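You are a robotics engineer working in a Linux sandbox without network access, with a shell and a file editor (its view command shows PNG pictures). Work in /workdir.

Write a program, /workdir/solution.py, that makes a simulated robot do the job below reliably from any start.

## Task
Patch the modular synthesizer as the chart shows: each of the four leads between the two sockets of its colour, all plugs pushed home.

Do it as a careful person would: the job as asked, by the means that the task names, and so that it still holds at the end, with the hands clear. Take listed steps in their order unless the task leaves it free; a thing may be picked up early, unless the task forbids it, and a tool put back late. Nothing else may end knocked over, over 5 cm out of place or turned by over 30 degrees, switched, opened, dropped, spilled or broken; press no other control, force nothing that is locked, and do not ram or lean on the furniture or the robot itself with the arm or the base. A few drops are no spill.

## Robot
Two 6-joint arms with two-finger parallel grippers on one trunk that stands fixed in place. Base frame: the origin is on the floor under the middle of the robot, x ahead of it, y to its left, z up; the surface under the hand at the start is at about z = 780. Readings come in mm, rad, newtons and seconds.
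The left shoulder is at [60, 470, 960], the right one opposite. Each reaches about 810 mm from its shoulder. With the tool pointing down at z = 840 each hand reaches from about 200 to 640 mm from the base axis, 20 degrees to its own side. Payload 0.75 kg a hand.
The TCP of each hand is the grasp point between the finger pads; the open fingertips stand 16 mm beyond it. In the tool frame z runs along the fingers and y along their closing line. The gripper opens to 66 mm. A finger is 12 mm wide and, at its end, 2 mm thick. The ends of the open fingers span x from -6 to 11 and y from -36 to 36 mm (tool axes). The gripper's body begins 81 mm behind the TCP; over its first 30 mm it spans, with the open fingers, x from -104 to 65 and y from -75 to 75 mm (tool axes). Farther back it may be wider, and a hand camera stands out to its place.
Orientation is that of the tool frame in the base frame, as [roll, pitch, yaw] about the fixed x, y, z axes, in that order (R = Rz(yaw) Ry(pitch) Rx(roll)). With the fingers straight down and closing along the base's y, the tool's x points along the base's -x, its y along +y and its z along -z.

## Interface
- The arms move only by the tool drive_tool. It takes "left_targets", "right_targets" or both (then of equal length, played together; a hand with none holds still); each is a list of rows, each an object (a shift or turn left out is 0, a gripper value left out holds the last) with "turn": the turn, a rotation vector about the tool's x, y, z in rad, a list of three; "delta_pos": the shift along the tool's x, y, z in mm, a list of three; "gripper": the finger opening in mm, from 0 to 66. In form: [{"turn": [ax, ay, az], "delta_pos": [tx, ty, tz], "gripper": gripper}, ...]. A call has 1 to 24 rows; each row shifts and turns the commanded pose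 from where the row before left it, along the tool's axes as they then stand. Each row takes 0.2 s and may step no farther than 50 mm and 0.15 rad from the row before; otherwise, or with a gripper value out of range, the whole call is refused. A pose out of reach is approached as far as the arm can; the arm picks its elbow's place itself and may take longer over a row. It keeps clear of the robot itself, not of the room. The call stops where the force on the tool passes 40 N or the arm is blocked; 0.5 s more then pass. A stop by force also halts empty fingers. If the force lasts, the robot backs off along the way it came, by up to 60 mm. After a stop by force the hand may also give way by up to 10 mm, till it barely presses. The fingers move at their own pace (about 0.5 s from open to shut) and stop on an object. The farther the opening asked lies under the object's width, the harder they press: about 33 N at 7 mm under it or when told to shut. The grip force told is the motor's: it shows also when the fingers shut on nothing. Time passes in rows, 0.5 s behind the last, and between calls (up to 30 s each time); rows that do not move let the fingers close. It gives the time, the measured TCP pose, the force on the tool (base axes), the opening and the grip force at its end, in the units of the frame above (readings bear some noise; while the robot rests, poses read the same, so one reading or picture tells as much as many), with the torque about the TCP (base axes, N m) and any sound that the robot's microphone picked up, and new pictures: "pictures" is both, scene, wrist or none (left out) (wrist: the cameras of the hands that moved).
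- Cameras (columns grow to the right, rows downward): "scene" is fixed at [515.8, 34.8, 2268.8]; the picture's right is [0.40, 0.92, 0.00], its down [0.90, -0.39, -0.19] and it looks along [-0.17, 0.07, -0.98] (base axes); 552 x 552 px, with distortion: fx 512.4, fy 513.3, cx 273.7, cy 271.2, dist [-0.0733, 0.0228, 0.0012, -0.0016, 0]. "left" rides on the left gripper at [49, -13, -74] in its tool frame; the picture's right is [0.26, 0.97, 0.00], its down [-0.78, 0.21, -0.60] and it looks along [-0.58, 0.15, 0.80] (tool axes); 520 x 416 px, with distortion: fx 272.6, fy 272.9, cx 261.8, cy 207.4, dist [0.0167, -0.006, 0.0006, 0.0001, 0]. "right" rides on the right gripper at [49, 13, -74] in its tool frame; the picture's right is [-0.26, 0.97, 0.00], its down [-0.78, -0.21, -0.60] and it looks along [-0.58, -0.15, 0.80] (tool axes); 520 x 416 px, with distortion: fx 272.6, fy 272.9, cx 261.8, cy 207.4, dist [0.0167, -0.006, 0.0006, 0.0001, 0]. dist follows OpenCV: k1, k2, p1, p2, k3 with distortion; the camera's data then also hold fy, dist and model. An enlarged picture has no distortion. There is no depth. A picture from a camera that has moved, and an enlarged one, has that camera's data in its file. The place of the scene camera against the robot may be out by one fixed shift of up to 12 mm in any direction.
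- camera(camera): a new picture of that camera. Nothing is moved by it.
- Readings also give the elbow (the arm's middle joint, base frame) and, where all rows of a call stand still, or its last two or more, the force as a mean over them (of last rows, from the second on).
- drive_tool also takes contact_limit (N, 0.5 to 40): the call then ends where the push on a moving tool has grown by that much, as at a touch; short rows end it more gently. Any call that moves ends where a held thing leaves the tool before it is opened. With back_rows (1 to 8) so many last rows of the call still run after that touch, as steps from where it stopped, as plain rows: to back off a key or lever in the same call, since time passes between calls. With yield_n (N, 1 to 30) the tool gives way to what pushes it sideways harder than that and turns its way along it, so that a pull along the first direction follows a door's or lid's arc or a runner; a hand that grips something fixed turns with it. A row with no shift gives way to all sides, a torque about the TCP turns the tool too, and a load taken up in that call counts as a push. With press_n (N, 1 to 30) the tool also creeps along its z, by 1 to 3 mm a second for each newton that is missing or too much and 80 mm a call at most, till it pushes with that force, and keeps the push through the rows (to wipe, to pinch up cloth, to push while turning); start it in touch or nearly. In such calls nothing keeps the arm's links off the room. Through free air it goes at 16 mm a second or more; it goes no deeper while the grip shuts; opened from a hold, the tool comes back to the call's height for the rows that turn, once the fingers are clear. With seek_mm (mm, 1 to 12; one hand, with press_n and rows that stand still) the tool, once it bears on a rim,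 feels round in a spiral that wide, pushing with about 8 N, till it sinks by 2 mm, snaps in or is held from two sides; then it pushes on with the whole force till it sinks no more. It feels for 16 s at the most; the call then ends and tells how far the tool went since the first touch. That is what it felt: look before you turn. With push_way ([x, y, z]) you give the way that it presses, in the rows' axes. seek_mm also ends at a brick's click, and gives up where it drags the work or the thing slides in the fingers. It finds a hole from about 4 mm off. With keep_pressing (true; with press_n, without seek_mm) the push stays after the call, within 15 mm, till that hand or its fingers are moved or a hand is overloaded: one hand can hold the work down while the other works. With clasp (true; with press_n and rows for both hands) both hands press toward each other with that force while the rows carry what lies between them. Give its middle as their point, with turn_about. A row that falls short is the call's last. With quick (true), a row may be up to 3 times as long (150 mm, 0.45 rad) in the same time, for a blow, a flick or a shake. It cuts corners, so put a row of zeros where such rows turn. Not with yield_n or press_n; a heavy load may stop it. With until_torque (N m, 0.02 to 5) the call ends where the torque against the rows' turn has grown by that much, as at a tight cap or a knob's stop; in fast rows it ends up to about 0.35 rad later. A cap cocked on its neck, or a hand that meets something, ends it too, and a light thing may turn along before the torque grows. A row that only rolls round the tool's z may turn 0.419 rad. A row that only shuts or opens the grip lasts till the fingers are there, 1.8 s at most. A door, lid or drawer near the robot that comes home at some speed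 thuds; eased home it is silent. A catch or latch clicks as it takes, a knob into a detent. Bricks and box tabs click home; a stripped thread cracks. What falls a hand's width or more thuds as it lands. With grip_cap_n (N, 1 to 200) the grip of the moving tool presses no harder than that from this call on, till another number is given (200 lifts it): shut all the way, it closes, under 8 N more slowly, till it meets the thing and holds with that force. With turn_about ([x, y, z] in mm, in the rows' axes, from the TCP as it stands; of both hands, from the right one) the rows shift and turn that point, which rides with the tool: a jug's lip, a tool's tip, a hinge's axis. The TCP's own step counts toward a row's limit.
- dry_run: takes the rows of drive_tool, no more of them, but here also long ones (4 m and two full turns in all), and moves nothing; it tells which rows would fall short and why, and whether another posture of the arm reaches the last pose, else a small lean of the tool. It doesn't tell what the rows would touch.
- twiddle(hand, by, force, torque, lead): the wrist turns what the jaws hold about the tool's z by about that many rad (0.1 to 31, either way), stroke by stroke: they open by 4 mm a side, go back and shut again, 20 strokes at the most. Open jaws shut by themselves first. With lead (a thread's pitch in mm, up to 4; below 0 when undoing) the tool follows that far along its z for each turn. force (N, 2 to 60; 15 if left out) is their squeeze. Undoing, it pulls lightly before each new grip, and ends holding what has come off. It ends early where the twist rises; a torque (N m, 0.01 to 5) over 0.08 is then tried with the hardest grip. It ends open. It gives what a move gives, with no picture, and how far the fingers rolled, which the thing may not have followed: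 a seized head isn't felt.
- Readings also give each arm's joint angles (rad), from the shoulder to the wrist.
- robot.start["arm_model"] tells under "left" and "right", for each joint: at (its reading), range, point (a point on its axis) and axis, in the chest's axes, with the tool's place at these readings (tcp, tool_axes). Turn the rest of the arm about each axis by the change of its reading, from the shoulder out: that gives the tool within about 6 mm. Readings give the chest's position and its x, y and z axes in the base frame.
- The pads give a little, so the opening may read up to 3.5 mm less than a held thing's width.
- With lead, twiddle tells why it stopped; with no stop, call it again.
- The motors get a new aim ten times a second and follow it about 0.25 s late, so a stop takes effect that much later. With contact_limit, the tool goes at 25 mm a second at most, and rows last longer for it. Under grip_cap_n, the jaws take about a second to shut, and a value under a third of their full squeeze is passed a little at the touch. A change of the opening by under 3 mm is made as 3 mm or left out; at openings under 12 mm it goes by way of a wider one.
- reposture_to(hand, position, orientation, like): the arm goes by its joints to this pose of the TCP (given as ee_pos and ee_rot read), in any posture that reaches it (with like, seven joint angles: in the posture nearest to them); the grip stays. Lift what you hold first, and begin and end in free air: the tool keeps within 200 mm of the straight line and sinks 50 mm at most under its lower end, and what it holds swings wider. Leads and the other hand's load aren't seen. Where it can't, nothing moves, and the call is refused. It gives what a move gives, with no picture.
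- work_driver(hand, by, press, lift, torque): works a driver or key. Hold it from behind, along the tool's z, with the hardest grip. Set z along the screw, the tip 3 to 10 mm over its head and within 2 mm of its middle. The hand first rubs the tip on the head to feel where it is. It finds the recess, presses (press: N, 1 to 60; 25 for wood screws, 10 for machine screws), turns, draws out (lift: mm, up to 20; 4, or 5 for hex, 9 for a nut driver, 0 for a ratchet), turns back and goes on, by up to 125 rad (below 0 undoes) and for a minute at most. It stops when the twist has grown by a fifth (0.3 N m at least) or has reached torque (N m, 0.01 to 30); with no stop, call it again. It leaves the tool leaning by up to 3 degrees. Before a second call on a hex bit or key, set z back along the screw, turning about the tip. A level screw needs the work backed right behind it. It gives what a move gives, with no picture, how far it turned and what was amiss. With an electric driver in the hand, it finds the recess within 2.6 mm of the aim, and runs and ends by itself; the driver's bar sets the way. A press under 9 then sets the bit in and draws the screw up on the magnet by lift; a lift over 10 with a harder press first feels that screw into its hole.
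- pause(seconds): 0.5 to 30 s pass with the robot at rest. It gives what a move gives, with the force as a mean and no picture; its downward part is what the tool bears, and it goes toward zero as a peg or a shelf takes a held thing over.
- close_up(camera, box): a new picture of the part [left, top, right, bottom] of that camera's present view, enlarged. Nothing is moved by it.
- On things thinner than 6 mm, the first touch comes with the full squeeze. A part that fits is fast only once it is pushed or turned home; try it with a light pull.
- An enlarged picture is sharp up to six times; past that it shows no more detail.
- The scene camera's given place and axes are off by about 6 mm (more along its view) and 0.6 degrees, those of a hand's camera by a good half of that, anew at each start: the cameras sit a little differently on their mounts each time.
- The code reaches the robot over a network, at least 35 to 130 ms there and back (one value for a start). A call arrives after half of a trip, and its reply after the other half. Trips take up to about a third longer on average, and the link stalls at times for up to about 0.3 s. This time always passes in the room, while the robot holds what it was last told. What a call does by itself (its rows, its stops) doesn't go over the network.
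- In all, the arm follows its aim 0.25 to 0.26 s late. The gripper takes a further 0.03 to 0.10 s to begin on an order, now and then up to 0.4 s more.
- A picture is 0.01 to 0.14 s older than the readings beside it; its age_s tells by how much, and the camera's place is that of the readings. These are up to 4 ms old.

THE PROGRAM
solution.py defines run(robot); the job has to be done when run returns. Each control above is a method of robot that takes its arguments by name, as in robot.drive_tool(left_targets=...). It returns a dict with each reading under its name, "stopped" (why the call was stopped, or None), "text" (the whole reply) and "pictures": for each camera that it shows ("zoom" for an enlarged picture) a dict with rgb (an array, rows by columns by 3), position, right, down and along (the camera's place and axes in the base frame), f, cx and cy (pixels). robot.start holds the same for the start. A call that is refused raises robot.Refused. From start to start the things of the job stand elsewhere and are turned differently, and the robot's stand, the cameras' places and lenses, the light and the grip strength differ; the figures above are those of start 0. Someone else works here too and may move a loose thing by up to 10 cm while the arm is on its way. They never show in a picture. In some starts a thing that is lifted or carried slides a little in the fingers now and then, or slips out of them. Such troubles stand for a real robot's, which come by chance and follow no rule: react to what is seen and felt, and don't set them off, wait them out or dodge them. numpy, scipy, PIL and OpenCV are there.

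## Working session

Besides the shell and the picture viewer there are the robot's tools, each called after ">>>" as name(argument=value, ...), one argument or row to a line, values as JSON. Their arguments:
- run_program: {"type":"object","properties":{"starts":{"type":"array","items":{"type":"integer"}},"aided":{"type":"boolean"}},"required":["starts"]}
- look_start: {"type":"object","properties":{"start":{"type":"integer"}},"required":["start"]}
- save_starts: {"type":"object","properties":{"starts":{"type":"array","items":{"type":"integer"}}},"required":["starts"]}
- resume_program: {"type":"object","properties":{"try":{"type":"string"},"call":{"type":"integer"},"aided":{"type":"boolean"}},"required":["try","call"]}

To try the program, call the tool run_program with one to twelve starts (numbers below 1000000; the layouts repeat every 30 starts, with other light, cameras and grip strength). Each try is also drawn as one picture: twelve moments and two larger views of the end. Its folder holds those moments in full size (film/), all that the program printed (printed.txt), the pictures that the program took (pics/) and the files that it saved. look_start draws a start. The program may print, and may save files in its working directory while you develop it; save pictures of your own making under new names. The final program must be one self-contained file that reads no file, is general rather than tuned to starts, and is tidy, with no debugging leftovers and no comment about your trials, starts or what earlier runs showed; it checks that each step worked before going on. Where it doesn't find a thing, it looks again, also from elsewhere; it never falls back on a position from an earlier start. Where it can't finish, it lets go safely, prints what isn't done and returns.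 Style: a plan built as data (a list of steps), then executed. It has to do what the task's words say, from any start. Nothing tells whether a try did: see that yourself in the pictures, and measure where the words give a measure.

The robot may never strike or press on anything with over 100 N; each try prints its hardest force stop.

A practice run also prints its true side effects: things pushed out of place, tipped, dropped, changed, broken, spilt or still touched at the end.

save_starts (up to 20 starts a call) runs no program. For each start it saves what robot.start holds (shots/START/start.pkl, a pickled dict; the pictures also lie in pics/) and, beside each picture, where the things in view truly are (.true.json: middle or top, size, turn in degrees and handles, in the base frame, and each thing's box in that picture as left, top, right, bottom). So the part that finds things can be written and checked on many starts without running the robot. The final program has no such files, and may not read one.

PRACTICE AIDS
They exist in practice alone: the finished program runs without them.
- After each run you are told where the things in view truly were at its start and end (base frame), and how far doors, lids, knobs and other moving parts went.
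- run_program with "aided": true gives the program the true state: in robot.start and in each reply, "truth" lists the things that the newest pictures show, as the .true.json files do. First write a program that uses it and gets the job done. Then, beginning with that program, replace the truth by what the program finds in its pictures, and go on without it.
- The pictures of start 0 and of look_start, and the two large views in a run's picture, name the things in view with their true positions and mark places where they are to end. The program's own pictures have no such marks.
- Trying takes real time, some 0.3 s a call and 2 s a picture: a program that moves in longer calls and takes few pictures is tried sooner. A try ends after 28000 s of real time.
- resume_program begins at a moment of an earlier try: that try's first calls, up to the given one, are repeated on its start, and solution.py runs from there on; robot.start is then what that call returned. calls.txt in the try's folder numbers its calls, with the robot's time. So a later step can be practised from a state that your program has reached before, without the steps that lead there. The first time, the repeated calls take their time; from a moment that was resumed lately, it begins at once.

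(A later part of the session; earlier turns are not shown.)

```bash
cd /workdir; cat src/c_hand.py
```

```text
# ---------------------------------------------------------------- the robot's cameras and arms

FINGER_END = 16.0


class Trouble(Exception):
    """A step did not work out."""


class Camera:
    """Takes whole or enlarged pictures."""

    def __init__(self, robot, name):
        self.robot, self.name = robot, name
        self.lens = View(robot.start["pictures"][name])
        self.pose = self.lens.pose

    def take(self, target=None, width=0):
        """The whole picture, or the part that is so wide at the target."""
        if target is not None:
            size = self.lens.size
            pixels = self.lens.focal[0] * width / np.linalg.norm(target - self.pose[:3, 3])
            half = size * np.clip(pixels / size[0], 1 / 6, 1) / 2
            middle = np.clip(self.lens.project(target, self.pose), half, size - half)
            box = [int(edge) for edge in (*(middle - half), *(middle + half))]
            return View(self.robot.close_up(camera=self.name, box=box)["pictures"]["zoom"])
        return View(self.robot.camera(camera=self.name)["pictures"][self.name])

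    def look(self, target=None, width=0):
        view = self.take(target, width)
        view.pose = self.pose
        return view


def finger_size(back):
    """Where a finger's two edges are and how thick it is, so far behind its end."""
    return np.maximum(-4.5 - 0.36 * back, -29), np.minimum(10 + 0.3 * back, 31), np.minimum(2 + 0.3 * back, 26)


@functools.lru_cache(None)
def hand_shape(opening):
    """Points on the fingers, the gripper, its cameras and the wrist, in the tool's axes."""
    points = []
    for back in (0, 7, 15, 25, 36, 48, 61, 75):
        low, high, thick = finger_size(back)
        points += [(x, y * (opening / 2 + out), FINGER_END - back)
                   for x in (low, (low + high) / 2, high) for y in (-1, 1) for out in (0, thick)]
    points += itertools.product((-35, 25), range(-75, 76, 15), (-72, -110))
    points += itertools.product((-60, -82, -104), (-25, 0, 25), (-90, -110, -132))
    points += [(x, y, z) for x, z in ((40, -66), (56, -74), (66, -88), (50, -112)) for y in (-28, -10, 10, 28)]
    points += [(42 * np.cos(k), 42 * np.sin(k), z) for k in np.arange(8) * np.pi / 4 for z in range(-135, -240, -25)]
    return np.array(points, float)


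class Hand:
    """One arm. Its joints read a little wrong, so its model is fitted to what its camera sees of the panel."""

    # Unknowns: six joint offsets, the arm's place against the panel, the camera's place on the hand.
    DOUBT = np.array([0.01, 0.01, 0.01, 0.04, 0.04, 0.08, 15, 15, 4, 0.003, 0.003, 0.02, 4, 4, 4, 0.005, 0.005, 0.005])
    SIGHTING = np.array([0.4, 0.4, 0.4, 0.003, 0.003, 0.003])
    STIFFNESS = np.array([100, 190, 190, 60, 115, 40]) * 1e3
    # How far a joint's aim has to lead it before it moves (rad).
    STICKING = np.array([6, 10, 7, 2, 1.5, 2]) * 1e-3

    def __init__(self, robot, side):
        start = robot.start
        self.robot, self.side = robot, side
        self.sign = 1 if side == "left" else -1
        self.camera = Camera(robot, side)
        self.told = Chain(start["arm_model"][side], pose(np.array(start["chest axes"]).T, start["chest position"]))
        self.read(start)
        self.command, self.aims = self.reading, self.joints
        self.given_mount = inverse(self.reading) @ self.camera.pose
        self.sag, self.sticking = np.zeros(6), self.STICKING
        self.sightings = []
        self.adjust(np.zeros(18))

    def read(self, reply):
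        self.reading = pose(Rotation.from_euler("xyz", reply[self.side + "_ee_rot"]).as_matrix(), reply[self.side + "_ee_pos"])
        rounded = np.array(reply[self.side + "_joint angles"])[self.told.moving]
        exact = self.told.solve(self.reading, rounded)
        self.joints = rounded if exact is None else exact
        self.force = np.array(reply[self.side + "_force"])
        self.opening = reply[self.side + "_opening"]

    def adjust(self, unknowns):
        middle = pose(position=(430, 0, 830))
        shift = nudged(middle, unknowns[6:12]) @ inverse(middle)
        chain = copy.copy(self.told)
        chain.rest = chain.rest - unknowns[:6]
        chain.axes, chain.points = chain.axes @ shift[:3, :3].T, place(shift, chain.points)
        chain.tool = shift @ chain.tool
        self.unknowns, self.chain = unknowns, chain
        self.mount = self.given_mount @ nudged(np.eye(4), unknowns[12:])

    def learn(self, camera):
        """Refits the model to one more true pose of the camera."""
        self.sightings = self.sightings[:5] + self.sightings[5:][-6:] + [(self.joints, camera)]

        def misses(unknowns):
            self.adjust(unknowns)
            return np.concatenate([gap(self.chain.forward(q)[0] @ self.mount, seen) / self.SIGHTING
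                                   for q, seen in self.sightings] + [unknowns / self.DOUBT])

        self.adjust(least_squares(misses, self.unknowns, x_scale=self.DOUBT, loss="soft_l1", f_scale=2, max_nfev=10).x)

    @property
    def tool(self):
        return self.chain.forward(self.joints)[0]

    def look(self, target=None, width=0):
        self.camera.pose = self.tool @ self.mount
        view = self.camera.take(target, width)
        crept = self.told.solve(view.pose @ inverse(self.given_mount), self.joints)
        self.joints = self.joints if crept is None else crept
        view.pose = self.tool @ self.mount
        return view

    def hides(self, eye, points):
        """Which points the fingers hide from an eye."""
        x, y, z = np.moveaxis(place(inverse(self.tool), points[:, None] + unit(eye - points)[:, None] * np.arange(0, 60.0)[:, None]), -1, 0)
        low, high, thick = finger_size(FINGER_END - z)
        out = abs(y) - self.opening / 2
        return ((z < FINGER_END + 1) & (x > low - 1) & (x < high + 1) & (out > 0) & (out < thick + 1)).any(1)

    def body(self, q):
        """Points on the whole arm."""
        T, _, joints = self.chain.forward(q)
        links = [np.linspace(joints[a], joints[b], 8) for a, b in ((1, 2), (2, 4))]
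        return np.vstack([place(T, hand_shape(40)[::2]), *links])

    # -- planning

    def posture(self, T):
        """Joint angles for a pose of the tool, elbow up and wrist bent, or None."""
        wrist = place(T, (0, 0, -self.chain.wrist)) - self.chain.shoulder
        if not 200 < np.linalg.norm(wrist) < 595 or np.hypot(*wrist[:2]) < 130:
            return None
        for roll in (0, -2, 2):
            q = self.chain.solve(T, [-self.sign * np.arctan2(wrist[1], wrist[0]), 0.3, 1.5, 0, 1.3, roll])
            if q is not None and q[4] > 0.25 and abs(q[3]) < 2.3 and q[2] > 0.4:
                return q if self.chain.slack(q) > 0.1 else None
        return None

    def viewpoints(self, target, way, distance):
        """Postures in which the camera looks along a way at the target, past the fingers."""
        ray = self.mount[:3, :3] @ unit([0, -0.4, 1])
        upright = axes(way, self.chain.shoulder - target - 300 * UP) @ axes(ray, (1, 0, 0)).T
        for roll in (0, 0.7, -0.7, 1.4, -1.4):
            turned = spin(way * roll) @ upright
            q = self.posture(pose(turned, target - way * distance - turned @ self.mount[:3, 3]))
            if q is not None:
                yield q

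    def route(self, start, end, point=(0, 0, 0), pace=40):
        """Joint angles that take a point of the tool along a straight line, easing off, while the wrist turns evenly."""
        a, b = (place(self.chain.forward(q)[0], point) for q in (start, end))
        count = 2 + int(1.3 * max(np.linalg.norm(b - a) / pace, np.abs(end - start).max() / (0.003 * pace)))
        path = []
        for share in np.sin(np.linspace(0, np.pi / 2, count + 1)[1:]):
            even = start + share * (end - start)
            turned = self.chain.forward(even)[0][:3, :3]
            q = self.chain.solve(pose(turned, a + share * (b - a) - turned @ point), even)
            path.append(even if q is None or np.abs(q - even).max() > 0.6 else q)
        return path

    # -- moving

    def send(self, path, grip=None):
        """Plays joint aims as rows; returns the text of the replies."""
        rows, text = [], ""
        for aims in path:
            step = gap(self.command, self.told.forward(aims)[0])
            count = 1 + int(max(np.linalg.norm(step[:3]) / 45, np.linalg.norm(step[3:]) / 0.13))
            for between in np.linspace(self.aims, aims, count + 1)[1:]:
                T = self.told.forward(between)[0]
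                row = inverse(self.command) @ T
                rows.append({"delta_pos": row[:3, 3].tolist(), "turn": spin_of(row[:3, :3]).tolist()})
                self.command = T
            self.aims = aims
        if grip is not None:
            rows[0]["gripper"] = grip
        for first in range(0, len(rows), 24):
            reply = self.robot.drive_tool(**{self.side + "_targets": rows[first:first + 24]})
            self.read(reply)
            text += reply["text"]
            if reply["stopped"] or "out of reach" in reply["text"]:
                self.take_bearings()
                raise Trouble(reply["stopped"] or "a pose was out of reach")
        return text

    def take_bearings(self):
        """After a move that ended early: tells the arm to stay where it is, so that its command is known again."""
        self.command, self.aims = self.reading, self.joints
        try:
            self.read(self.robot.reposture_to(
                hand=self.side, position=self.reading[:3, 3].tolist(), like=np.insert(self.joints, 2, 0).tolist(),
                orientation=Rotation.from_matrix(self.reading[:3, :3]).as_euler("xyz").tolist()))
        except self.robot.Refused:
            pass

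    def follow(self, path, grip=None):
        """Goes through joint angles, each joint's aim leading it by its friction."""
        steps = np.diff([self.joints, *path], axis=0)
        way, aims = np.zeros(6), []
        for q, step in zip(path, steps):
            way = np.clip(way + step / 0.003, -1, 1)
            aims.append(q + self.sag + way * self.sticking)
        self.send(aims, grip)
        self.sag = self.sag + 0.7 * (path[-1] - self.joints)

    def go(self, end, point=(0, 0, 0), pace=40, grip=None):
        self.follow(self.route(self.joints, end, point, pace), grip)

    def feel(self):
        """Rocks the joints to and fro, to find how far an aim has to lead each of them either way."""
        rock = np.array([20, -26, 24, 8, 8, 8]) * 1e-3
        middle, lags = self.joints + self.sag, []
        for shares in ((0.6, 0.9, 1), (0.2, -0.5, -0.85, -1)):
            self.send([middle + rock * share for share in shares])
            lags.append(self.aims - self.joints)
        felt = np.sign(rock) * (lags[0] - lags[1]) / 2
        self.sag = np.mean(lags, axis=0)
        self.sticking = np.r_[(self.sticking + np.clip(felt / self.STICKING, 0.4, 2) * self.STICKING)[:3] / 2, self.STICKING[3:]]
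        return felt

    def edge(self, T, point, push=0, gain=0.8):
        """A small step toward a pose, with the joints set to bear a downward push (N) at a point of the tool."""
        wanted = self.chain.solve(T, self.joints)
        if wanted is None:
            raise Trouble("a pose is out of reach")
        now, J, _ = self.chain.forward(self.joints)
        sinking = -(J[2] + np.cross(J[3:].T, now[:3, :3] @ point)[:, 2])
        change = wanted - self.joints
        expected = self.joints + gain * change
        text = self.send([expected + self.sag + self.sticking * np.clip(change / 0.002, -1, 1) + push * sinking / self.STIFFNESS])
        if not push:
            self.sag = self.sag + 0.3 * np.clip(expected - self.joints, -0.006, 0.006)
        return text

    def rest(self, grip=None):
        """Takes the push off the joints and, if told, works the fingers."""
        self.send([self.joints + self.sag] * (2 if grip is None else 5), grip)
```

```bash
cd /workdir; cat src/d_plug.py src/e_room.py
```

```text
# ---------------------------------------------------------------- plugs
# Places on a plug are counted back from the tip of its pin.

COLOURS = ("red", "yellow", "green", "blue")
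PIN, MIDDLE, LENGTH = 14.0, 27.0, 51.0
RADIUS = 5.5


def radius_at(places):
    return np.interp(places, (38, 42, LENGTH), (RADIUS, 4.0, 2.8))


def hues(rgb):
    """Red over green and green over blue, as logarithms: shade changes them little."""
    logs = np.log(cv2.GaussianBlur(rgb.astype(np.float32), (0, 0), 0.8) + 8)
    return logs[..., 0] - logs[..., 1], logs[..., 1] - logs[..., 2]


def tint(view, colour):
    """How far each pixel has a lead's colour (up to 1) or lacks it (down to -1)."""
    a, b = hues(view.rgb)
    tests = {"red": (a - 0.75 * b - 0.3, 5 * b + 0.25),
             "yellow": (b - 1.5 * a - 0.36, 3 * a + 0.1),
             "green": (-a - 0.05, 1.5 * b + 0.2 * a - 0.25),
             "blue": (-b - 0.2, 0.05 - a)}
    return np.clip(np.minimum(*tests[colour]) / 0.25, -1, 1)


def thickness(view, colour, near):
    """How deep each pixel lies inside the colour, or outside it (below 0), in mm at the distance of a point."""
    scale = view.focal[0] / place(inverse(view.pose), near)[2]
    mask = (tint(view, colour) > 0).astype(np.uint8)
    mask = cv2.morphologyEx(mask, cv2.MORPH_CLOSE, np.ones((1 + 2 * int(0.8 * scale),) * 2, np.uint8))
    return (cv2.distanceTransform(mask, cv2.DIST_L2, 5) - cv2.distanceTransform(1 - mask, cv2.DIST_L2, 5)) / scale, scale


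def blobs(view, colour, near):
    """Pixels in the middle of patches of a colour that are as thick and as long as a plug."""
    depth, scale = thickness(view, colour, near)
    count, labels, stats, _ = cv2.connectedComponentsWithStats((depth > 3.2).astype(np.uint8))
    found = []
    for k in range(1, count):
        rows, columns = np.nonzero(labels == k)
        weight = depth[rows, columns] - 3.2
        if 0.6 < weight.max() < 5.5 and stats[k, 2:4].max() < 75 * scale:
            found.append(np.average([columns, rows], axis=1, weights=weight ** 2))
    return found


def outline(middles, ways, eye, spacing):
    """Points on the outlines of plugs as an eye sees them, the outward ways there, their places and their worth."""
    middles, ways = middles[..., None, :], ways[..., None, :]
    sight = unit(middles - eye)
    side = unit(np.cross(ways, sight) + 1e-9)
    facing = np.sum(ways * sight, -1, keepdims=True)
    slant = np.sqrt(1.000001 - facing ** 2)
    ahead = np.cross(ways, side) * np.where(facing > 0, 1, -1)
    along, rim = np.arange(PIN + 2, LENGTH - 1, spacing), np.arange(0.45, 1.3, spacing / 12)
    rear = rim[rim > 0.7]
    places = np.tile(np.r_[along, np.full(len(rim), PIN), np.full(len(rear), 38)], 2)[:, None]
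    turn = np.r_[np.full(len(along), np.pi / 2), rim, np.pi - rear]
    turn = np.r_[turn, -turn][:, None]
    points = middles + ways * (MIDDLE - places) + radius_at(places) * (np.cos(turn) * ahead + np.sin(turn) * side)
    outward = unit(np.cos(turn) * np.cross(sight, side) + np.sin(turn) * np.maximum(abs(facing), 1e-3) * side)
    worth = np.where(places > 38, np.clip(((places - 36) * slant - 2.5) / 2, 0, 1), 1.0)
    worth = np.where(np.cos(turn) < -0.1, np.clip((0.45 - slant) / 0.1, 0, 1), worth)
    return points, outward, places[:, 0], worth[..., 0]


class Plug:
    """A plug's middle, and the way that its pin points."""

    def __init__(self, middle, way):
        self.middle, self.way = np.array(middle, float), unit(way)

    def at(self, places):
        return self.middle + np.multiply.outer(MIDDLE - np.asarray(places, float), self.way)

    def moved(self, T):
        return Plug(place(T, self.middle), T[:3, :3] @ self.way)

    @staticmethod
    def guess(views, colour, middles):
        """The plug that best matches the views, with its middle near one of the given points."""
        fat = sum(view.sample(thickness(view, colour, middles[0])[0], view.project(middles)[None])[0].clip(-8, 5)
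                  for view in views)
        middle = middles[np.argmax(fat)]
        k = np.arange(500)
        rise, round_ = 1 - (2 * k + 1) / 500, k * 2.39996
        ways = np.stack([np.sqrt(1 - rise ** 2) * np.cos(round_), np.sqrt(1 - rise ** 2) * np.sin(round_), rise], 1)
        middles = np.concatenate([middle + shift * ways for shift in (-5, -2.5, 0, 2.5, 5)])
        ways = np.tile(ways, (5, 1))
        score = np.zeros(len(ways))
        for view in views:
            image = tint(view, colour)
            points, outward, _, worth = outline(middles, ways, view.pose[:3, 3], 3)
            step = view.sample(image, view.project(points - 2.2 * outward)) - view.sample(image, view.project(points + 2.5 * outward))
            score += (step * worth).sum(1) / worth.sum(1)
        return Plug(middles[np.argmax(score)], ways[np.argmax(score)])

    def edges(self, view, image, reach, hidden):
        """The outline, how far outside it the picture has the colour's edge, and how sure that is."""
        eye = view.pose[:3, 3]
        points, outward, places, worth = outline(self.middle + view.offset, self.way, eye, 1.25)
        steps = np.arange(-reach - 1, reach + 1.05, 0.1)
        pixels = view.project(points[:, None] + steps[:, None] * outward[:, None])
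        sums = np.cumsum(view.sample(image, pixels), 1)
        drop = (2 * sums[:, 10:-10] - sums[:, :-20] - sums[:, 20:]) / 10
        best = drop.argmax(1)
        worth = worth * view.holds(pixels).all(1)
        if hidden is not None:
            worth = worth * ~hidden(eye, points + 0.5 * outward)
        sure = np.clip(drop.max(1) / 0.7, 0, 1) ** 2 * (best > 0) * (best < drop.shape[1] - 1)
        return outward, places, steps[10 + best] + 0.05, worth, sure

    def fit(self, views, colour, doubt=(6, 0.4), reaches=(4, 3, 2, 1.2, 1.2), hidden=None):
        """The plug fitted to its outlines, and for each view how many points of the outline agree."""
        plug, images = self, [tint(view, colour) for view in views]
        prior = 1 / np.r_[[doubt[0]] * 3, [doubt[1]] * 3, np.concatenate([[view.doubt] * 3 + [0.3] for view in views])]
        unknowns = np.zeros(len(prior))
        for view in views:
            view.offset = np.zeros(3)
        for reach in reaches:
            rows, misses, weights = [], [], []
            for k, (view, image) in enumerate(zip(views, images)):
                outward, places, found, worth, sure = plug.edges(view, image, reach, hidden)
                row = np.zeros((len(found), len(prior)))
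                row[:, :3] = row[:, 6 + 4 * k:9 + 4 * k] = outward
                row[:, 3:6] = (outward - np.outer(outward @ plug.way, plug.way)) * (MIDDLE - places)[:, None]
                row[:, 9 + 4 * k] = 1
                rows.append(row)
                misses.append(found - unknowns[9 + 4 * k])
                weights.append(worth * sure)
            A, b, weight = np.vstack(rows), np.concatenate(misses), np.concatenate(weights)
            step = np.zeros(len(prior))
            for width in np.geomspace(reach, 0.25 + reach / 6, 5):
                w = weight / (1 + ((A @ step - b) / width) ** 2) ** 2 / 0.6 ** 2
                step = np.linalg.solve(A.T @ (A * w[:, None]) + np.diag(prior ** 2), A.T @ (w * b) - prior ** 2 * unknowns)
            unknowns = unknowns + step
            plug = Plug(self.middle + unknowns[:3], self.way + unknowns[3:6])
            for k, view in enumerate(views):
                view.offset = unknowns[6 + 4 * k:9 + 4 * k]
        return plug, [float(np.sum(w * (abs(row @ step - miss) < 0.5))) for row, miss, w in zip(rows, misses, weights)]


# ---------------------------------------------------------------- the chart and the other things on the desk

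class Chart:
    """The card that leans on the desk. It shows the panel's sockets, coloured where a lead goes."""

    HALF = np.array([160.0, 102.0])
    LEAN = pose(spin([np.radians(32), 0, 0]))
    HEIGHT = 55.0

    def __init__(self):
        self.pose = None

    @staticmethod
    def dot(socket):
        u, v = SOCKETS[socket]
        return np.array([1.03 * u - 0.5, 1.27 * v - 15, 0])

    def face(self, step, squeeze=1.0):
        u, v = np.meshgrid(np.arange(-170, 170.1, step), np.arange(-112, 112.1, step / squeeze))
        face = np.where((abs(u) < self.HALF[0]) & (abs(v) < self.HALF[1]), 5.3, 4.0)
        face[(abs(abs(abs(u) - 61) - 61) < 29.5) & (v > -95) & (v < 66)] = 5.0
        return cv2.GaussianBlur(face.astype(np.float32), (0, 0), 0.7)

    def search(self, view, near=False):
        """Finds the card anywhere on the desk, or near where it was; returns how well it fits."""
        image = np.log(view.rgb[..., 2].astype(np.float32) + 30)
        if near:
            level = self.pose @ inverse(self.LEAN)
        else:
            _, level = view.search(image, self.face(4, self.LEAN[1, 1]), 4, facing_robot(DESK + self.HEIGHT), 1000)
        for step, turn in ((3, 0.05), (1.5, 0.012)):
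            frames = [nudged(level, (0, 0, 0, 0, 0, turn * k)) @ self.LEAN for k in range(-3, 4)]
            score, found = view.search(image, self.face(step), step, frames, 210)
            eye, middle = view.pose[:3, 3], found[:3, 3]
            self.pose = pose(found[:3, :3], eye + (middle - eye) * (DESK + self.HEIGHT - eye[2]) / (middle[2] - eye[2]))
            level = self.pose @ inverse(self.LEAN)
        return score

    def read(self, view):
        """The two sockets of each colour, or None if the view does not show them."""
        patch = np.array([(u, v, 0) for u in range(-4, 5) for v in range(-4, 5)])
        pixels = view.project(place(self.pose, [self.dot(socket) + patch for socket in SOCKETS]))
        pairs = {}
        for colour in COLOURS:
            share = (view.sample(tint(view, colour), pixels) > 0).mean(1)
            pairs[colour] = [socket for socket, part in zip(SOCKETS, share) if part > 0.55]
        return pairs if all(len(pair) == 2 for pair in pairs.values()) else None


def from_box(points, low, high):
    """How far points are outside a box (below 0: inside)."""
    out = np.maximum(np.asarray(low) - points, points - high)
    return np.linalg.norm(np.maximum(out, 0), axis=-1) + np.minimum(out.max(-1), 0)


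def from_post(points, foot, radius, height):
    across = np.linalg.norm(points[..., :2] - foot[:2], axis=-1)
    return from_box(np.stack([across, points[..., 2] - foot[2]], -1), (-radius, -99), (radius, height))


class Room:
    """What a hand has to keep clear of."""

    STEP = 4.0
    XS, YS = np.arange(100, 900, STEP), np.arange(-900, 900, STEP)
    # Other gear on the desk is taken to be this high.
    GEAR_HEIGHT = 70.0
    ROBOT_BASE = (-300, -700, 0), (170, 700, 835)

    def __init__(self, panel, chart):
        self.panel, self.chart = panel, chart
        self.on_desk = self.from_gear = None
        # The sockets in which plugs stand, with their colours.
        self.filled = {}

    def survey(self, view):
        """Maps all that covers the desk's wood, but for the synthesizer, the chart and the leads."""
        a, b = hues(view.rgb)
        glare = view.rgb[..., 0] > 240
        wood = ((a > 0.2) | glare) & (b - a > -0.06) & (b - 1.5 * a < 0.3)
        x, y = np.meshgrid(self.XS, self.YS)
        gear = np.ones(x.shape, bool)
        for height in (35, 0):
            points = np.stack([x, y, np.full(x.shape, DESK + height)], -1)
            bare = view.sample(wood.astype(np.float32), view.project(points)) > 0.5
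            sight = unit(view.pose[:3, 3] - points)
            known = np.min([self.from_known(points + sight * length) for length in range(0, 121, 15)], axis=0) < 12
            gear &= ~bare & ~known
        kernel = cv2.getStructuringElement(cv2.MORPH_ELLIPSE, (5, 5))
        _, labels, stats, _ = cv2.connectedComponentsWithStats(bare.astype(np.uint8))
        desk = (labels == 1 + stats[1:, cv2.CC_STAT_AREA].argmax()).astype(np.uint8)
        desk = cv2.fillConvexPoly(desk, cv2.convexHull(cv2.findNonZero(cv2.erode(desk, kernel))), 1)
        self.on_desk = cv2.erode(np.maximum.accumulate(desk, axis=1), kernel, iterations=2)
        gear = cv2.morphologyEx(gear.astype(np.uint8) * self.on_desk, cv2.MORPH_OPEN, kernel)
        gear = cv2.morphologyEx(gear, cv2.MORPH_CLOSE, kernel, iterations=3)
        self.from_gear = self.STEP * (cv2.distanceTransform(1 - gear, cv2.DIST_L2, 5) - cv2.distanceTransform(gear, cv2.DIST_L2, 5))

    def from_known(self, points):
        on_panel = place(inverse(self.panel.pose), points)
        on_chart = place(inverse(self.chart.pose), points)
        footprint = place(self.chart.LEAN, on_chart)
        half = self.chart.HALF * (1, self.chart.LEAN[1, 1])
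        chart = np.maximum(on_chart[..., 2], from_box(footprint, (*-half, -99), (*half, self.chart.HEIGHT)))
        return np.minimum(from_box(on_panel, (*-CASE, -99), (*CASE, 0)), chart)

    def lookup(self, grid, points):
        cells = np.round((points[..., :2] - (self.XS[0], self.YS[0])) / self.STEP).astype(int)
        return grid[cells[..., 1].clip(0, len(self.YS) - 1), cells[..., 0].clip(0, len(self.XS) - 1)]

    def clearance(self, points, but=None):
        """How far points are from all things, but for the plug in the socket named."""
        across, above = self.lookup(self.from_gear, points), points[..., 2] - DESK - self.GEAR_HEIGHT
        gear = np.hypot(np.maximum(across, 0), np.maximum(above, 0)) + np.minimum(np.maximum(across, above), 0)
        posts = [from_post(points, foot, 10, 17) for foot in place(self.panel.pose, np.pad(KNOBS, ((0, 0), (0, 1))))]
        posts += [from_post(points, self.panel.socket(socket), RADIUS, LENGTH) for socket in self.filled if socket != but]
        return np.min([points[..., 2] - DESK, self.from_known(points), gear,
                       from_box(points, *self.ROBOT_BASE), *posts], axis=0)
```

```bash
cd /workdir; cat src/f_plan.py
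```

```text
# ---------------------------------------------------------------- choosing grasps, viewpoints and ways

PARKED = np.array([1.35, -0.3, 1.76, 0, 1.69, 0])
APART = 24  # the opening of the fingers beside a plug
HOVER = 16  # the height of the pin over the panel while it is measured

Grasp = namedtuple("Grasp", "cost hand plug held under approach pick insert")


def hold(angle, side, depth):
    """A plug between the fingers, at an angle to them, and the way square to it in which they come on (tool axes)."""
    way = np.array([side * np.sin(angle), 0, np.cos(angle)])
    under = np.array([-side * np.cos(angle), 0, np.sin(angle)])
    corners = np.array([(x, 0, FINGER_END) for x in finger_size(0)[:2]])
    return Plug(way * ((corners @ way).max() + 20 - MIDDLE) + under * ((corners @ under).max() - depth), way), under


def tool_for(held, under, plug, approach):
    """The pose of the tool that has a held plug where another is, the fingers coming on in the given way."""
    R = axes(plug.way, approach) @ axes(held.way, under).T
    return pose(R, plug.middle - R @ held.middle)


def standing(socket, height):
    """A plug upright over a socket's mouth, with its tip at that height."""
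    return Plug(socket + (height + MIDDLE) * UP, -UP)


class Planner:
    def __init__(self, room, hands):
        self.room, self.hands = room, hands

    def other(self, hand):
        return self.hands[hand is self.hands[0]]

    def roominess(self, T, opening=APART, held=None, but=None):
        """The hand's least clearance, in shares of what each part of it needs."""
        points = hand_shape(opening) if held is None else np.vstack([hand_shape(opening), held.at((0, PIN, LENGTH))])
        needed = np.clip(2 + 0.1 * (FINGER_END - points[:, 2]), 2, 14)
        return float((self.room.clearance(place(T, points), but) / needed).min())

    @staticmethod
    def tightness(roominess):
        return np.inf if roominess < 0.45 else 3 * max(0, 1.6 - roominess) ** 2

    @staticmethod
    def strain(hand, q):
        """A cost for postures in which the arm is stretched or the wrist nearly straight."""
        return 4 * max(0, 0.9 - q[2]) ** 2 + 6 * max(0, 0.7 - q[4]) ** 2 + 8 * max(0, 0.35 - hand.chain.slack(q))

    def picks(self, hand, plug, angle, side):
        """The ways to take a plug at this angle: (cost, held plug, way under it, approach, joint angles)."""
        lowest = axes(plug.way, -UP + 1e-3)
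        for roll in np.radians([0, -10, 10, -20, 20, *range(30, 331, 15)]):
            approach = lowest @ heading(roll)
            options = []
            for depth, cost in ((6.5, 0), (4.5, 0.2), (3, 1.5)):
                held, under = hold(angle, side, depth)
                T = tool_for(held, under, plug, approach)
                if T[2, 2] < -0.3:
                    tight = max(self.tightness(self.roominess(shifted(T, lift * UP))) for lift in (2.5, 30))
                    options.append((cost + tight, depth, held, T))
            cost, _, held, T = min(options, default=(np.inf,) * 4)
            q = hand.posture(T) if cost < np.inf else None
            if q is not None:
                yield cost + self.strain(hand, q) + 2 * (lowest[2, 0] - approach[2]) ** 2, held, under, approach, q

    def insertions(self, hand, held, under, socket):
        """The ways to push a held plug into a socket: (cost, joint angles over the socket)."""
        mouth = self.room.panel.socket(socket)
        for azimuth in np.radians(np.arange(-180, 180, 12)):
            T = tool_for(held, under, standing(mouth, -PIN), heading(azimuth))
            # A push is commanded as a pose well below the real one, and that has to be clear of the robot's base.
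            if from_box(place(T, hand_shape(APART)) - 25 * UP, *Room.ROBOT_BASE).min() < 20:
                continue
            cost = max(self.tightness(self.roominess(shifted(T, -back * T[:3, 2]), but=socket)) for back in (0, 30))
            q = hand.posture(shifted(T, (HOVER + PIN) * UP)) if cost < np.inf else None
            if q is not None and hand.posture(T) is not None:
                yield cost + 2 * self.strain(hand, q), q

    def grasps(self, plugs, socket):
        """The ways to take one of the plugs and push it into the socket, best first."""
        found = []
        for hand, side, degrees in itertools.product(self.hands, (-1, 1), (38, 45, 52, 60)):
            angle = np.radians(degrees)
            picks = [(plug, *pick) for plug in plugs for pick in self.picks(hand, plug, angle, side)]
            ends = list(self.insertions(hand, *hold(angle, side, 5), socket)) if picks else []
            for (plug, first, held, under, approach, pick), (second, insert) in itertools.product(picks, ends):
                cost = first + second + 0.5 * (side > 0) + ((degrees - 46) / 12) ** 2 + 0.2 * np.abs(insert - pick)[3:].sum()
                found.append(Grasp(cost, hand, plug, held, under, approach, pick, insert))
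        found = sorted(found, key=lambda grasp: grasp.cost)[:200]
        return sorted((grasp._replace(cost=grasp.cost + 0.8 * abs(self.twist(grasp))) for grasp in found), key=lambda grasp: grasp.cost)

    @staticmethod
    def twist(grasp):
        """How far the plug, and its cord with it, turns about its own axis on the way to the socket."""
        turns = [grasp.hand.chain.forward(q)[0][:3, :3] for q in np.linspace(grasp.pick, grasp.insert, 8)]
        return sum(spin_of(a.T @ b) @ grasp.held.way for a, b in zip(turns, turns[1:]))

    def lookouts(self, hand, target, ways, distances, but=None):
        """Free postures from which a hand's camera sees the target, in the order of the ways: (way, joint angles)."""
        other = self.other(hand)
        in_the_way = cKDTree(other.body(other.joints))
        for way in ways:
            line = target - np.outer(np.arange(14, 200, 6), way)
            if self.room.clearance(line, but).min() < 3 or in_the_way.query(line[5:])[0].min() < 16:
                continue
            for q in (q for distance in distances for q in hand.viewpoints(target, way, distance)):
                if self.roominess(shifted(hand.chain.forward(q)[0], -30 * UP), 66) > 1.5 and in_the_way.query(hand.body(q))[0].min() > 85:
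                    yield way, q
                    break

    def way_to(self, hand, end, held=None, pace=40):
        """Joint angles that rise, cross and sink to a posture, no higher than it takes to keep clear."""
        point = FINGER_END * UP if held is None else held.middle
        other = self.other(hand)
        in_the_way = cKDTree(other.body(other.joints))
        best = (-np.inf, None)
        for height in (0, 90, 120, 150, 190, 240):
            stops = [hand.joints]
            for q in (hand.joints, end):
                T = hand.chain.forward(q)[0]
                rise = DESK + height - place(T, point)[2]
                raised = [hand.chain.solve(shifted(T, rise * (UP - inward * unit(T[:3, 3] - hand.chain.shoulder))), q)
                          for inward in (0, 0.5) if rise > 5]
                stops += [q for q in raised if q is not None and q[2] > 0.4][:1]
            path = [q for a, b in zip(stops, stops[1:] + [end]) for q in hand.route(a, b, point, pace)]
            poses = [hand.chain.forward(q)[0] for q in path]
            ends = [place(T, point) for T in (hand.tool, poses[-1])]
            # Away from its ends, the way has to leave more room.
            spare = [min(30, 0.3 * min(np.linalg.norm(place(T, point) - p) for p in ends)) for T in poses]
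            room = min((min(self.roominess(shifted(T, -more * UP), round(hand.opening), held), in_the_way.query(hand.body(q))[0].min() / 50)
                        for q, T, more in zip(path, poses, spare) if more > 3), default=np.inf)
            best = max(best, (room, path), key=lambda option: option[0])
            if room > 1.1:
                break
        return best[1]
```

```bash
cd /workdir; cat src/g_job.py; cat w/full.py w/hooks.py w/dev3.py w/mk.sh
```

```text
# ---------------------------------------------------------------- the steps of the job

class Job:
    def __init__(self, robot):
        self.hands = [Hand(robot, "left"), Hand(robot, "right")]
        self.scene = Camera(robot, "scene")
        self.panel, self.chart = Panel(), Chart()
        self.room = Room(self.panel, self.chart)
        self.planner = Planner(self.room, self.hands)
        self.pairs = None
        self.carried = None

    def travel(self, hand, end, held=None, grip=None, pace=40):
        hand.follow(self.planner.way_to(hand, end, held, pace), grip)

    def park(self):
        for hand in self.hands:
            if np.abs(hand.joints - PARKED).max() > 0.1:
                if self.room.from_gear is None:
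                    hand.go(PARKED)
                else:
                    self.travel(hand, PARKED)

    # -- finding things

    def find_panel(self):
        wide = self.scene.look()
        score, self.panel.pose = self.panel.search(wide)
        views = [self.scene.look(place(self.panel.pose, (u, 0, 0)), 210) for u in (-75, 75)]
        if score < 0.6 or self.panel.locate(views, doubt=(15, 15, 15, 0.002, 0.002, 0.05)) < 20:
            raise Trouble("the synthesizer is not to be seen")
        self.scene.pose = views[0].pose
        self.panel.learn(views)

    def read_chart(self):
        wide = self.scene.look()
        self.chart.search(wide)
        self.room.survey(wide)
        view = self.scene.look(self.chart.pose[:3, 3], 460)
        self.chart.search(view, near=True)
        self.pairs = self.chart.read(view)
        if self.pairs is None:
            raise Trouble("the chart cannot be read")

    def sight_panel(self, hand, views, reach):
        count = self.panel.locate(views, reach)
        if count >= 15:
            hand.learn(views[0].pose)
        return count >= 15

    def calibrate(self, hand):
        target = place(self.panel.pose, (-90 * hand.sign, -10, 0))
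        ways = [slope(0, 1.5)] + [slope(hand.sign * azimuth, dip) for azimuth in (-1.7, -0.85, 0, 0.85) for dip in (1.3, 0.85)]
        options = [q for way in ways for q in hand.viewpoints(target, way, 230)
                   if self.planner.roominess(shifted(hand.chain.forward(q)[0], -40 * UP), 66) > 1]
        tried = []
        while len(hand.sightings) < 4:
            if len(tried) == min(9, len(options)):
                raise Trouble(f"the {hand.side} hand's camera does not find the panel")
            tried.append(max(options, key=lambda q: min((np.linalg.norm((q - old)[3:] * (1, 1.5, 0.7)) for old in tried), default=0)))
            self.travel(hand, tried[-1])
            self.sight_panel(hand, [hand.look()], 18 if hand.sightings else 28)
        self.park()

    def sightlines(self, view, colour):
        """For each patch in a view that may be a loose plug of the colour, the points where that plug may be."""
        eye, lines = view.pose[:3, 3], []
        for pixel in blobs(view, colour, self.panel.pose[:3, 3] - 30 * UP):
            ray = view.ray(pixel)
            line = eye + np.outer((DESK + np.arange(3, 160, 1.5) - eye[2]) / ray[2], ray)
            taken = [np.linalg.norm(line - standing(self.panel.socket(socket), -PIN).middle, axis=1).min() < 10
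                     for socket, its in self.room.filled.items() if its == colour]
            on_chart = from_box(place(inverse(self.chart.pose), line), (*-self.chart.HALF, 0), (*self.chart.HALF, 0)).min() < 2
            on_desk = self.room.lookup(self.room.on_desk, line[0]) or self.room.lookup(self.room.on_desk, line[0] + (25, 0, 0))
            if on_desk and not any(taken) and not on_chart and self.room.lookup(self.room.from_gear, line[0]) > 0:
                lines.append(line)
        return sorted(lines, key=lambda line: np.linalg.norm(line[0] - self.panel.pose[:3, 3]))

    def close_views(self, target):
        """Two views of a place from different sides, by the nearer hand."""
        for hand in sorted(self.hands, key=lambda hand: np.linalg.norm(target - hand.chain.shoulder)):
            ahead = bearing(target - hand.chain.shoulder)
            ways = [slope(ahead + turn, dip) for dip in (0.95, 1.15) for turn in (0.7, -0.7, 1.4, -1.4, 0, 2.2, -2.2)]
            chosen = []
            for way, q in self.planner.lookouts(hand, target, ways, (240, 310)):
                if all(angle_between(way, old) > 0.45 for old, _ in chosen):
                    chosen.append((way, q))
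                if len(chosen) == 2:
                    break
            if chosen:
                views = []
                for _, q in chosen:
                    self.travel(hand, q, grip=50)
                    views.append(hand.look(target + 15 * UP, 200))
                return views
        return []

    def find_plugs(self, colour):
        """The loose plugs of a colour, and the views that show them."""
        ends = [self.panel.socket(socket) for socket, its in self.room.filled.items() if its == colour]
        side = np.mean([SOCKETS[socket][0] for socket in self.pairs[colour]])
        places = ends + [place(self.panel.pose, (u, -20, -40)) for u in np.sign(side) * np.array([260, -260])]
        for spot in places:
            above = self.scene.look(spot, 560)
            above.doubt = 0.7
            lines = self.sightlines(above, colour)
            for line in lines[:3]:
                views = [above] + self.close_views(line[2])
                plugs = []
                for near in [other for other in lines if np.linalg.norm(other[0] - line[0]) < 70]:
                    plug, agree = Plug.guess(views, colour, near).fit(views, colour)
                    if len(views) > 1 and sorted(agree)[-2] > 30:
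                        plugs.append(plug)
                if plugs:
                    return plugs, views
                self.park()
        raise Trouble(f"no loose {colour} plug is to be seen")

    # -- taking a plug and pushing it in

    def take(self, grasp, colour, views):
        """Takes the plug; returns where it then is in the hand."""
        hand, plug = grasp.hand, grasp.plug

        def over(height):
            q = hand.chain.solve(shifted(tool_for(grasp.held, grasp.under, plug, grasp.approach), height * UP), grasp.pick)
            if q is None:
                raise Trouble("the plug is out of reach")
            return q

        self.travel(hand, over(30), grip=APART)
        hand.go(over(18), pace=15)
        near = hand.look(plug.middle, 90)
        near.doubt = 0.3
        plug, agree = plug.fit(views + [near], colour, hidden=hand.hides)
        if agree[-1] < 12:
            raise Trouble(f"the {colour} plug is no longer where it was")
        hand.go(over(6), pace=10)
        T = hand.chain.forward(over(-0.5))[0]
        for _ in range(4):
            hand.edge(T, FINGER_END * UP, push=1)
            if np.linalg.norm(gap(hand.tool, T)[:3]) < 1.5:
                break
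        hand.send([hand.aims] * 5, grip=0)
        held = plug.moved(inverse(hand.tool))
        self.carried = (hand, held, over(25), over(1.5))
        hand.go(over(35), pace=15)
        self.check_grip(hand)
        return Plug(held.middle * (1, 0, 1), held.way * (1, 0, 1))

    @staticmethod
    def check_grip(hand):
        if not 6.5 < hand.opening < 12.5:
            raise Trouble("the plug is not in the fingers")

    def watch(self, hand, held, socket):
        """Brings the other hand's camera to where it sees a held plug from the side."""
        watcher, target = self.planner.other(hand), held.moved(hand.tool).at(PIN + 2)
        across = hand.tool[:3, 1] * np.sign(hand.tool[:3, 1] @ (target - watcher.chain.shoulder))
        ways = [slope(bearing(across) + turn, dip) for turn in (0, 0.35, -0.35, 0.7, -0.7, 1.1, -1.1, 1.5, -1.5) for dip in (0.55, 0.7)]
        for _, q in self.planner.lookouts(watcher, target, ways, (280, 350, 420), socket):
            self.travel(watcher, q, grip=60)
            return watcher
        raise Trouble("the other hand has no view of the socket")

    def measure(self, hand, watcher, held, colour, socket):
        """Where the held plug is, as both hands' cameras see it against the panel (tool axes)."""
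        views, mouth = [], self.panel.socket(socket)
        for looking in (watcher, hand):
            target = held.moved(hand.tool).at(PIN)
            pair = [looking.look(mouth, 260), looking.look(target, 90)]
            if not self.sight_panel(looking, pair, 8):
                raise Trouble("the panel is not where it was")
            pair[1].doubt = 0.15
            views.append(pair[1])
        plug, agree = held.moved(hand.tool).fit(views, colour, doubt=(4, 0.15), hidden=hand.hides)
        if min(agree) < 8:
            raise Trouble("the plug in the fingers cannot be made out")
        return plug.moved(inverse(hand.tool))

    def insert(self, grasp, held, colour, socket):
        hand, mouth = grasp.hand, self.panel.socket(socket)
        approach = hand.chain.forward(grasp.insert)[0][:3, :3] @ grasp.under

        def at(height):
            return tool_for(held, grasp.under, standing(mouth, height), approach)

        def over(height):
            q = hand.chain.solve(at(height), grasp.insert)
            if q is None:
                raise Trouble("the socket is out of reach")
            return q

        def tip():
            return place(hand.tool, held.at(0)) - mouth

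        self.travel(hand, over(HOVER + 14), held, pace=30)
        self.check_grip(hand)
        hand.feel()
        hand.go(over(HOVER), held.at(0), pace=10)
        watcher = self.watch(hand, held, socket)
        held = self.measure(hand, watcher, held, colour, socket)
        hand.go(over(9), held.at(0), pace=10)
        held = self.measure(hand, watcher, held, colour, socket)
        for _ in range(16):
            off, height = np.hypot(*tip()[:2]), tip()[2]
            if height < -3.5:
                break
            lower = height - 2.5 if height > 4 or height < -1.5 or off < 1.3 else max(height - 1, 1.5)
            hand.edge(at(lower), held.at(0), push=0 if height > 0.5 else 2 if height > -1.5 else 4)
        else:
            raise Trouble("the pin does not find the socket")
        for push in (5, 7, 9, 11, 13, 15, 18, 21, 24, 27):
            if "snap" in hand.edge(at(tip()[2] - 1), held.at(0), push, gain=1):
                hand.edge(at(tip()[2] - 1), held.at(0), push, gain=1)
                break
        hand.rest()
        hand.rest(grip=APART)
        self.carried = None
        plug = standing(mouth, -PIN)
        self.room.filled[socket] = colour
        hand.go(hand.chain.solve(shifted(hand.tool, -30 * hand.tool[:3, 2]), hand.joints), pace=15)
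        pair = [watcher.look(mouth, 260), watcher.look(plug.at(PIN), 90)]
        self.panel.locate(pair, 5)
        pair[1].doubt = 0.15
        seen, agree = plug.fit(pair[1:], colour, doubt=(4, 0.02), hidden=hand.hides)
        log("HOME?", seen.middle - plug.middle, agree)
        self.travel(watcher, PARKED)
        self.park()

    def plug_in(self, colour, socket):
        plugs, views = self.find_plugs(colour)
        grasps = self.planner.grasps(plugs, socket)
        if not grasps:
            raise Trouble(f"the {colour} plug lies awkwardly")
        grasp = grasps[0]
        other = self.planner.other(grasp.hand)
        if np.abs(other.joints - PARKED).max() > 0.1:
            self.travel(other, PARKED)
        self.insert(grasp, self.take(grasp, colour, views), colour, socket)

    def recover(self):
        """After trouble: lays a held plug back where it came from, and parks both hands."""
        carried, self.carried = self.carried, None
        if carried:
            hand, held, above, down = carried
            if np.abs(self.planner.other(hand).joints - PARKED).max() > 0.1:
                self.travel(self.planner.other(hand), PARKED)
            if hand.opening > 2:
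                hand.go(hand.chain.solve(shifted(hand.tool, 25 * UP), hand.joints), pace=10)
                self.travel(hand, above, held)
                hand.go(down, pace=10)
            hand.rest(grip=APART)
        self.park()
import sys;sys.path.insert(0,'/workdir/w')
from lib import *
def run(robot):
    job=Job(robot);hooks(job);log(job.hands[0].chain.limits.T)
    job.park();job.find_panel();job.read_chart()
    for h in job.hands: job.calibrate(h)
    order=sorted(job.pairs,key=lambda c:-sum(SOCKETS[s][1] for s in job.pairs[c]))
    for c in order:
        for s in sorted(job.pairs[c],key=lambda s:(-SOCKETS[s][1],-abs(SOCKETS[s][0]))):
            for k in range(2):
                try:
                    job.plug_in(c,s);break
                except Trouble as e:
                    log('TROUBLE',e,[f.name for f in traceback.extract_tb(e.__traceback__) if f.name!='g'][2:])
                    try: job.recover()
                    except Trouble as e: log('TROUBLE in recover',e)
            cv2.imwrite('after_%s.png'%s.replace(' ','_'),job.scene.look(job.panel.pose[:3,3],800).rgb[...,::-1])

import os,time,traceback
STATE={'n':0,'job':None,'calls':0}
def wrap(cls,name,after=None,before=None):
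    f=getattr(cls,name)
    def g(*a,**k):
        if before: before(*a,**k)
        r=f(*a,**k)
        if after: after(r,*a,**k)
        return r
    setattr(cls,name,g)
def hooks(job):
    STATE['job']=job;os.makedirs('fits',exist_ok=True)
    def fit(r,self,views,colour,hidden=None,**k):
        p,ag=r;STATE['n']+=1;n=STATE['n']
        log('  fit',n,colour,'uvz',place(inverse(job.panel.pose),p.middle),'way',job.panel.pose[:3,:3].T@p.way,'moved',p.middle-self.middle,'%.1f deg'%np.degrees(angle_between(p.way,self.way)),np.round(ag).astype(int))
        sheet('fits/%03d.png'%n,[draw(v,p,240,hidden) for v in views],len(views))
        hand=hidden.__self__ if hidden else None
        pickle.dump((self,views,colour,k,hand and (hand.tool,hand.opening)),open('fits/%03d.pkl'%n,'wb'))
    wrap(Plug,'fit',fit)
    def loc0(self,views,*a,**k): STATE['g']=views[0].pose
    def loc(r,self,views,*a,**k): d=gap(STATE['g'],views[0].pose);log('  locate',r,d[:3],np.degrees(d[3:]))
    wrap(Panel,'locate',loc,loc0)
    def edge(r,self,T,point,push=0,gain=.8):
        log('   edge F%d'%push,'miss',place(self.tool,point)-place(T,point),'z %.1f'%place(self.tool,point)[2],'rot',gap(T,self.tool)[3:]*1e3,'F',self.force,'SNAP' if 'snap' in r else '',[l for l in r.split('\n') if 'heard' in l and 'snap' not in l] or '')
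    wrap(Hand,'edge',edge)
    wrap(Hand,'feel',lambda r,self:log('  feel',r*1e3,'sag',self.sag*1e3))
    def grasps(r,self,plugs,socket):
        if not r: log('  NO GRASP');return
        g=r[0];T=g.hand.chain.forward(g.insert)[0];Tp=g.hand.chain.forward(g.pick)[0]
        log('  grasp of',len(r),'cost %.1f twist %.0f'%(g.cost,np.degrees(self.twist(g))),g.hand.side,'plug',[p is g.plug for p in plugs],'held',g.held.way,g.held.middle,'appr',g.approach,'pick',g.pick,'room %.1f'%self.roominess(shifted(Tp,2.5*UP)),'ins az %.0f'%np.degrees(bearing(T[:3,2])),g.insert)
    wrap(Planner,'grasps',grasps)
    wrap(Job,'take',lambda r,self,g,*a:log('  took',r.middle,r.way,'planned',g.held.middle,'open',g.hand.opening))
    wrap(Job,'measure',lambda r,self,*a,**k:log('  held',r.middle,r.way))
    wrap(Job,'plug_in',before=lambda self,*a:log('STEP',*a))

import pickle
np.set_printoptions(precision=2,suppress=True,linewidth=200)
LOG=open('log.txt','w')
def log(*a): print(*a,file=LOG,flush=True)
rad=np.radians
DOWN=axes([0,0,-1],[-1,0,0])
Hand.__getstate__=Camera.__getstate__=lambda s:{k:v for k,v in s.__dict__.items() if k!='robot'}
def calib(s,P,vs,reach=20):
    g=vs[0].pose;n=P.locate(vs,reach);d=gap(g,vs[0].pose)
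    log(' calib',s.side,n,d[:3],np.degrees(d[3:]))
    if n: s.learn(vs[0].pose)
    return n
def lean(az,tilt,sign):
    z=heading(az)*np.sin(tilt)-UP*np.cos(tilt)
    return axes(z,sign*(heading(az)*np.cos(tilt)+UP*np.sin(tilt)))
def at(R,p,point=(0,0,12)): return pose(R,np.array(p,float)-R@np.array(point,float))
def draw(view,plug,size=240,hidden=None,mm=80):
    off=getattr(view,'offset',0)
    pts,out,pl,w=outline(plug.middle+off,plug.way,view.pose[:3,3],1.25)
    c=view.project(plug.middle+off);sc=view.focal[0]/place(inverse(view.pose),plug.middle)[2];k=size/(mm*sc)
    M=np.array([[k,0,size/2-k*c[0]],[0,k,size/2-k*c[1]]]);im=cv2.warpAffine(view.rgb[...,::-1],M,(size,size),flags=cv2.INTER_CUBIC)
    f=lambda p:tuple(int(round(x)) for x in (view.project(p)-c)*k+size/2)
    hid=hidden(view.pose[:3,3],pts+.5*out) if hidden else w*0>0
    for p,o,ww,h in zip(pts,out,w,hid):
        if ww>0: cv2.line(im,f(p),f(p+o*.7),(255,0,255) if h else (255,255,0),1)
    cv2.circle(im,f(plug.at(0)+off),2,(255,255,255),1)
    return im
def sheet(name,ims,cols):
    ims=list(ims)
    while len(ims)%cols: ims.append(ims[0]*0)
    cv2.imwrite(name,np.vstack([np.hstack(ims[k:k+cols]) for k in range(0,len(ims),cols)]))
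cd /workdir; cat src/[a-g]_*.py w/dev3.py w/hooks.py > w/lib.py
```

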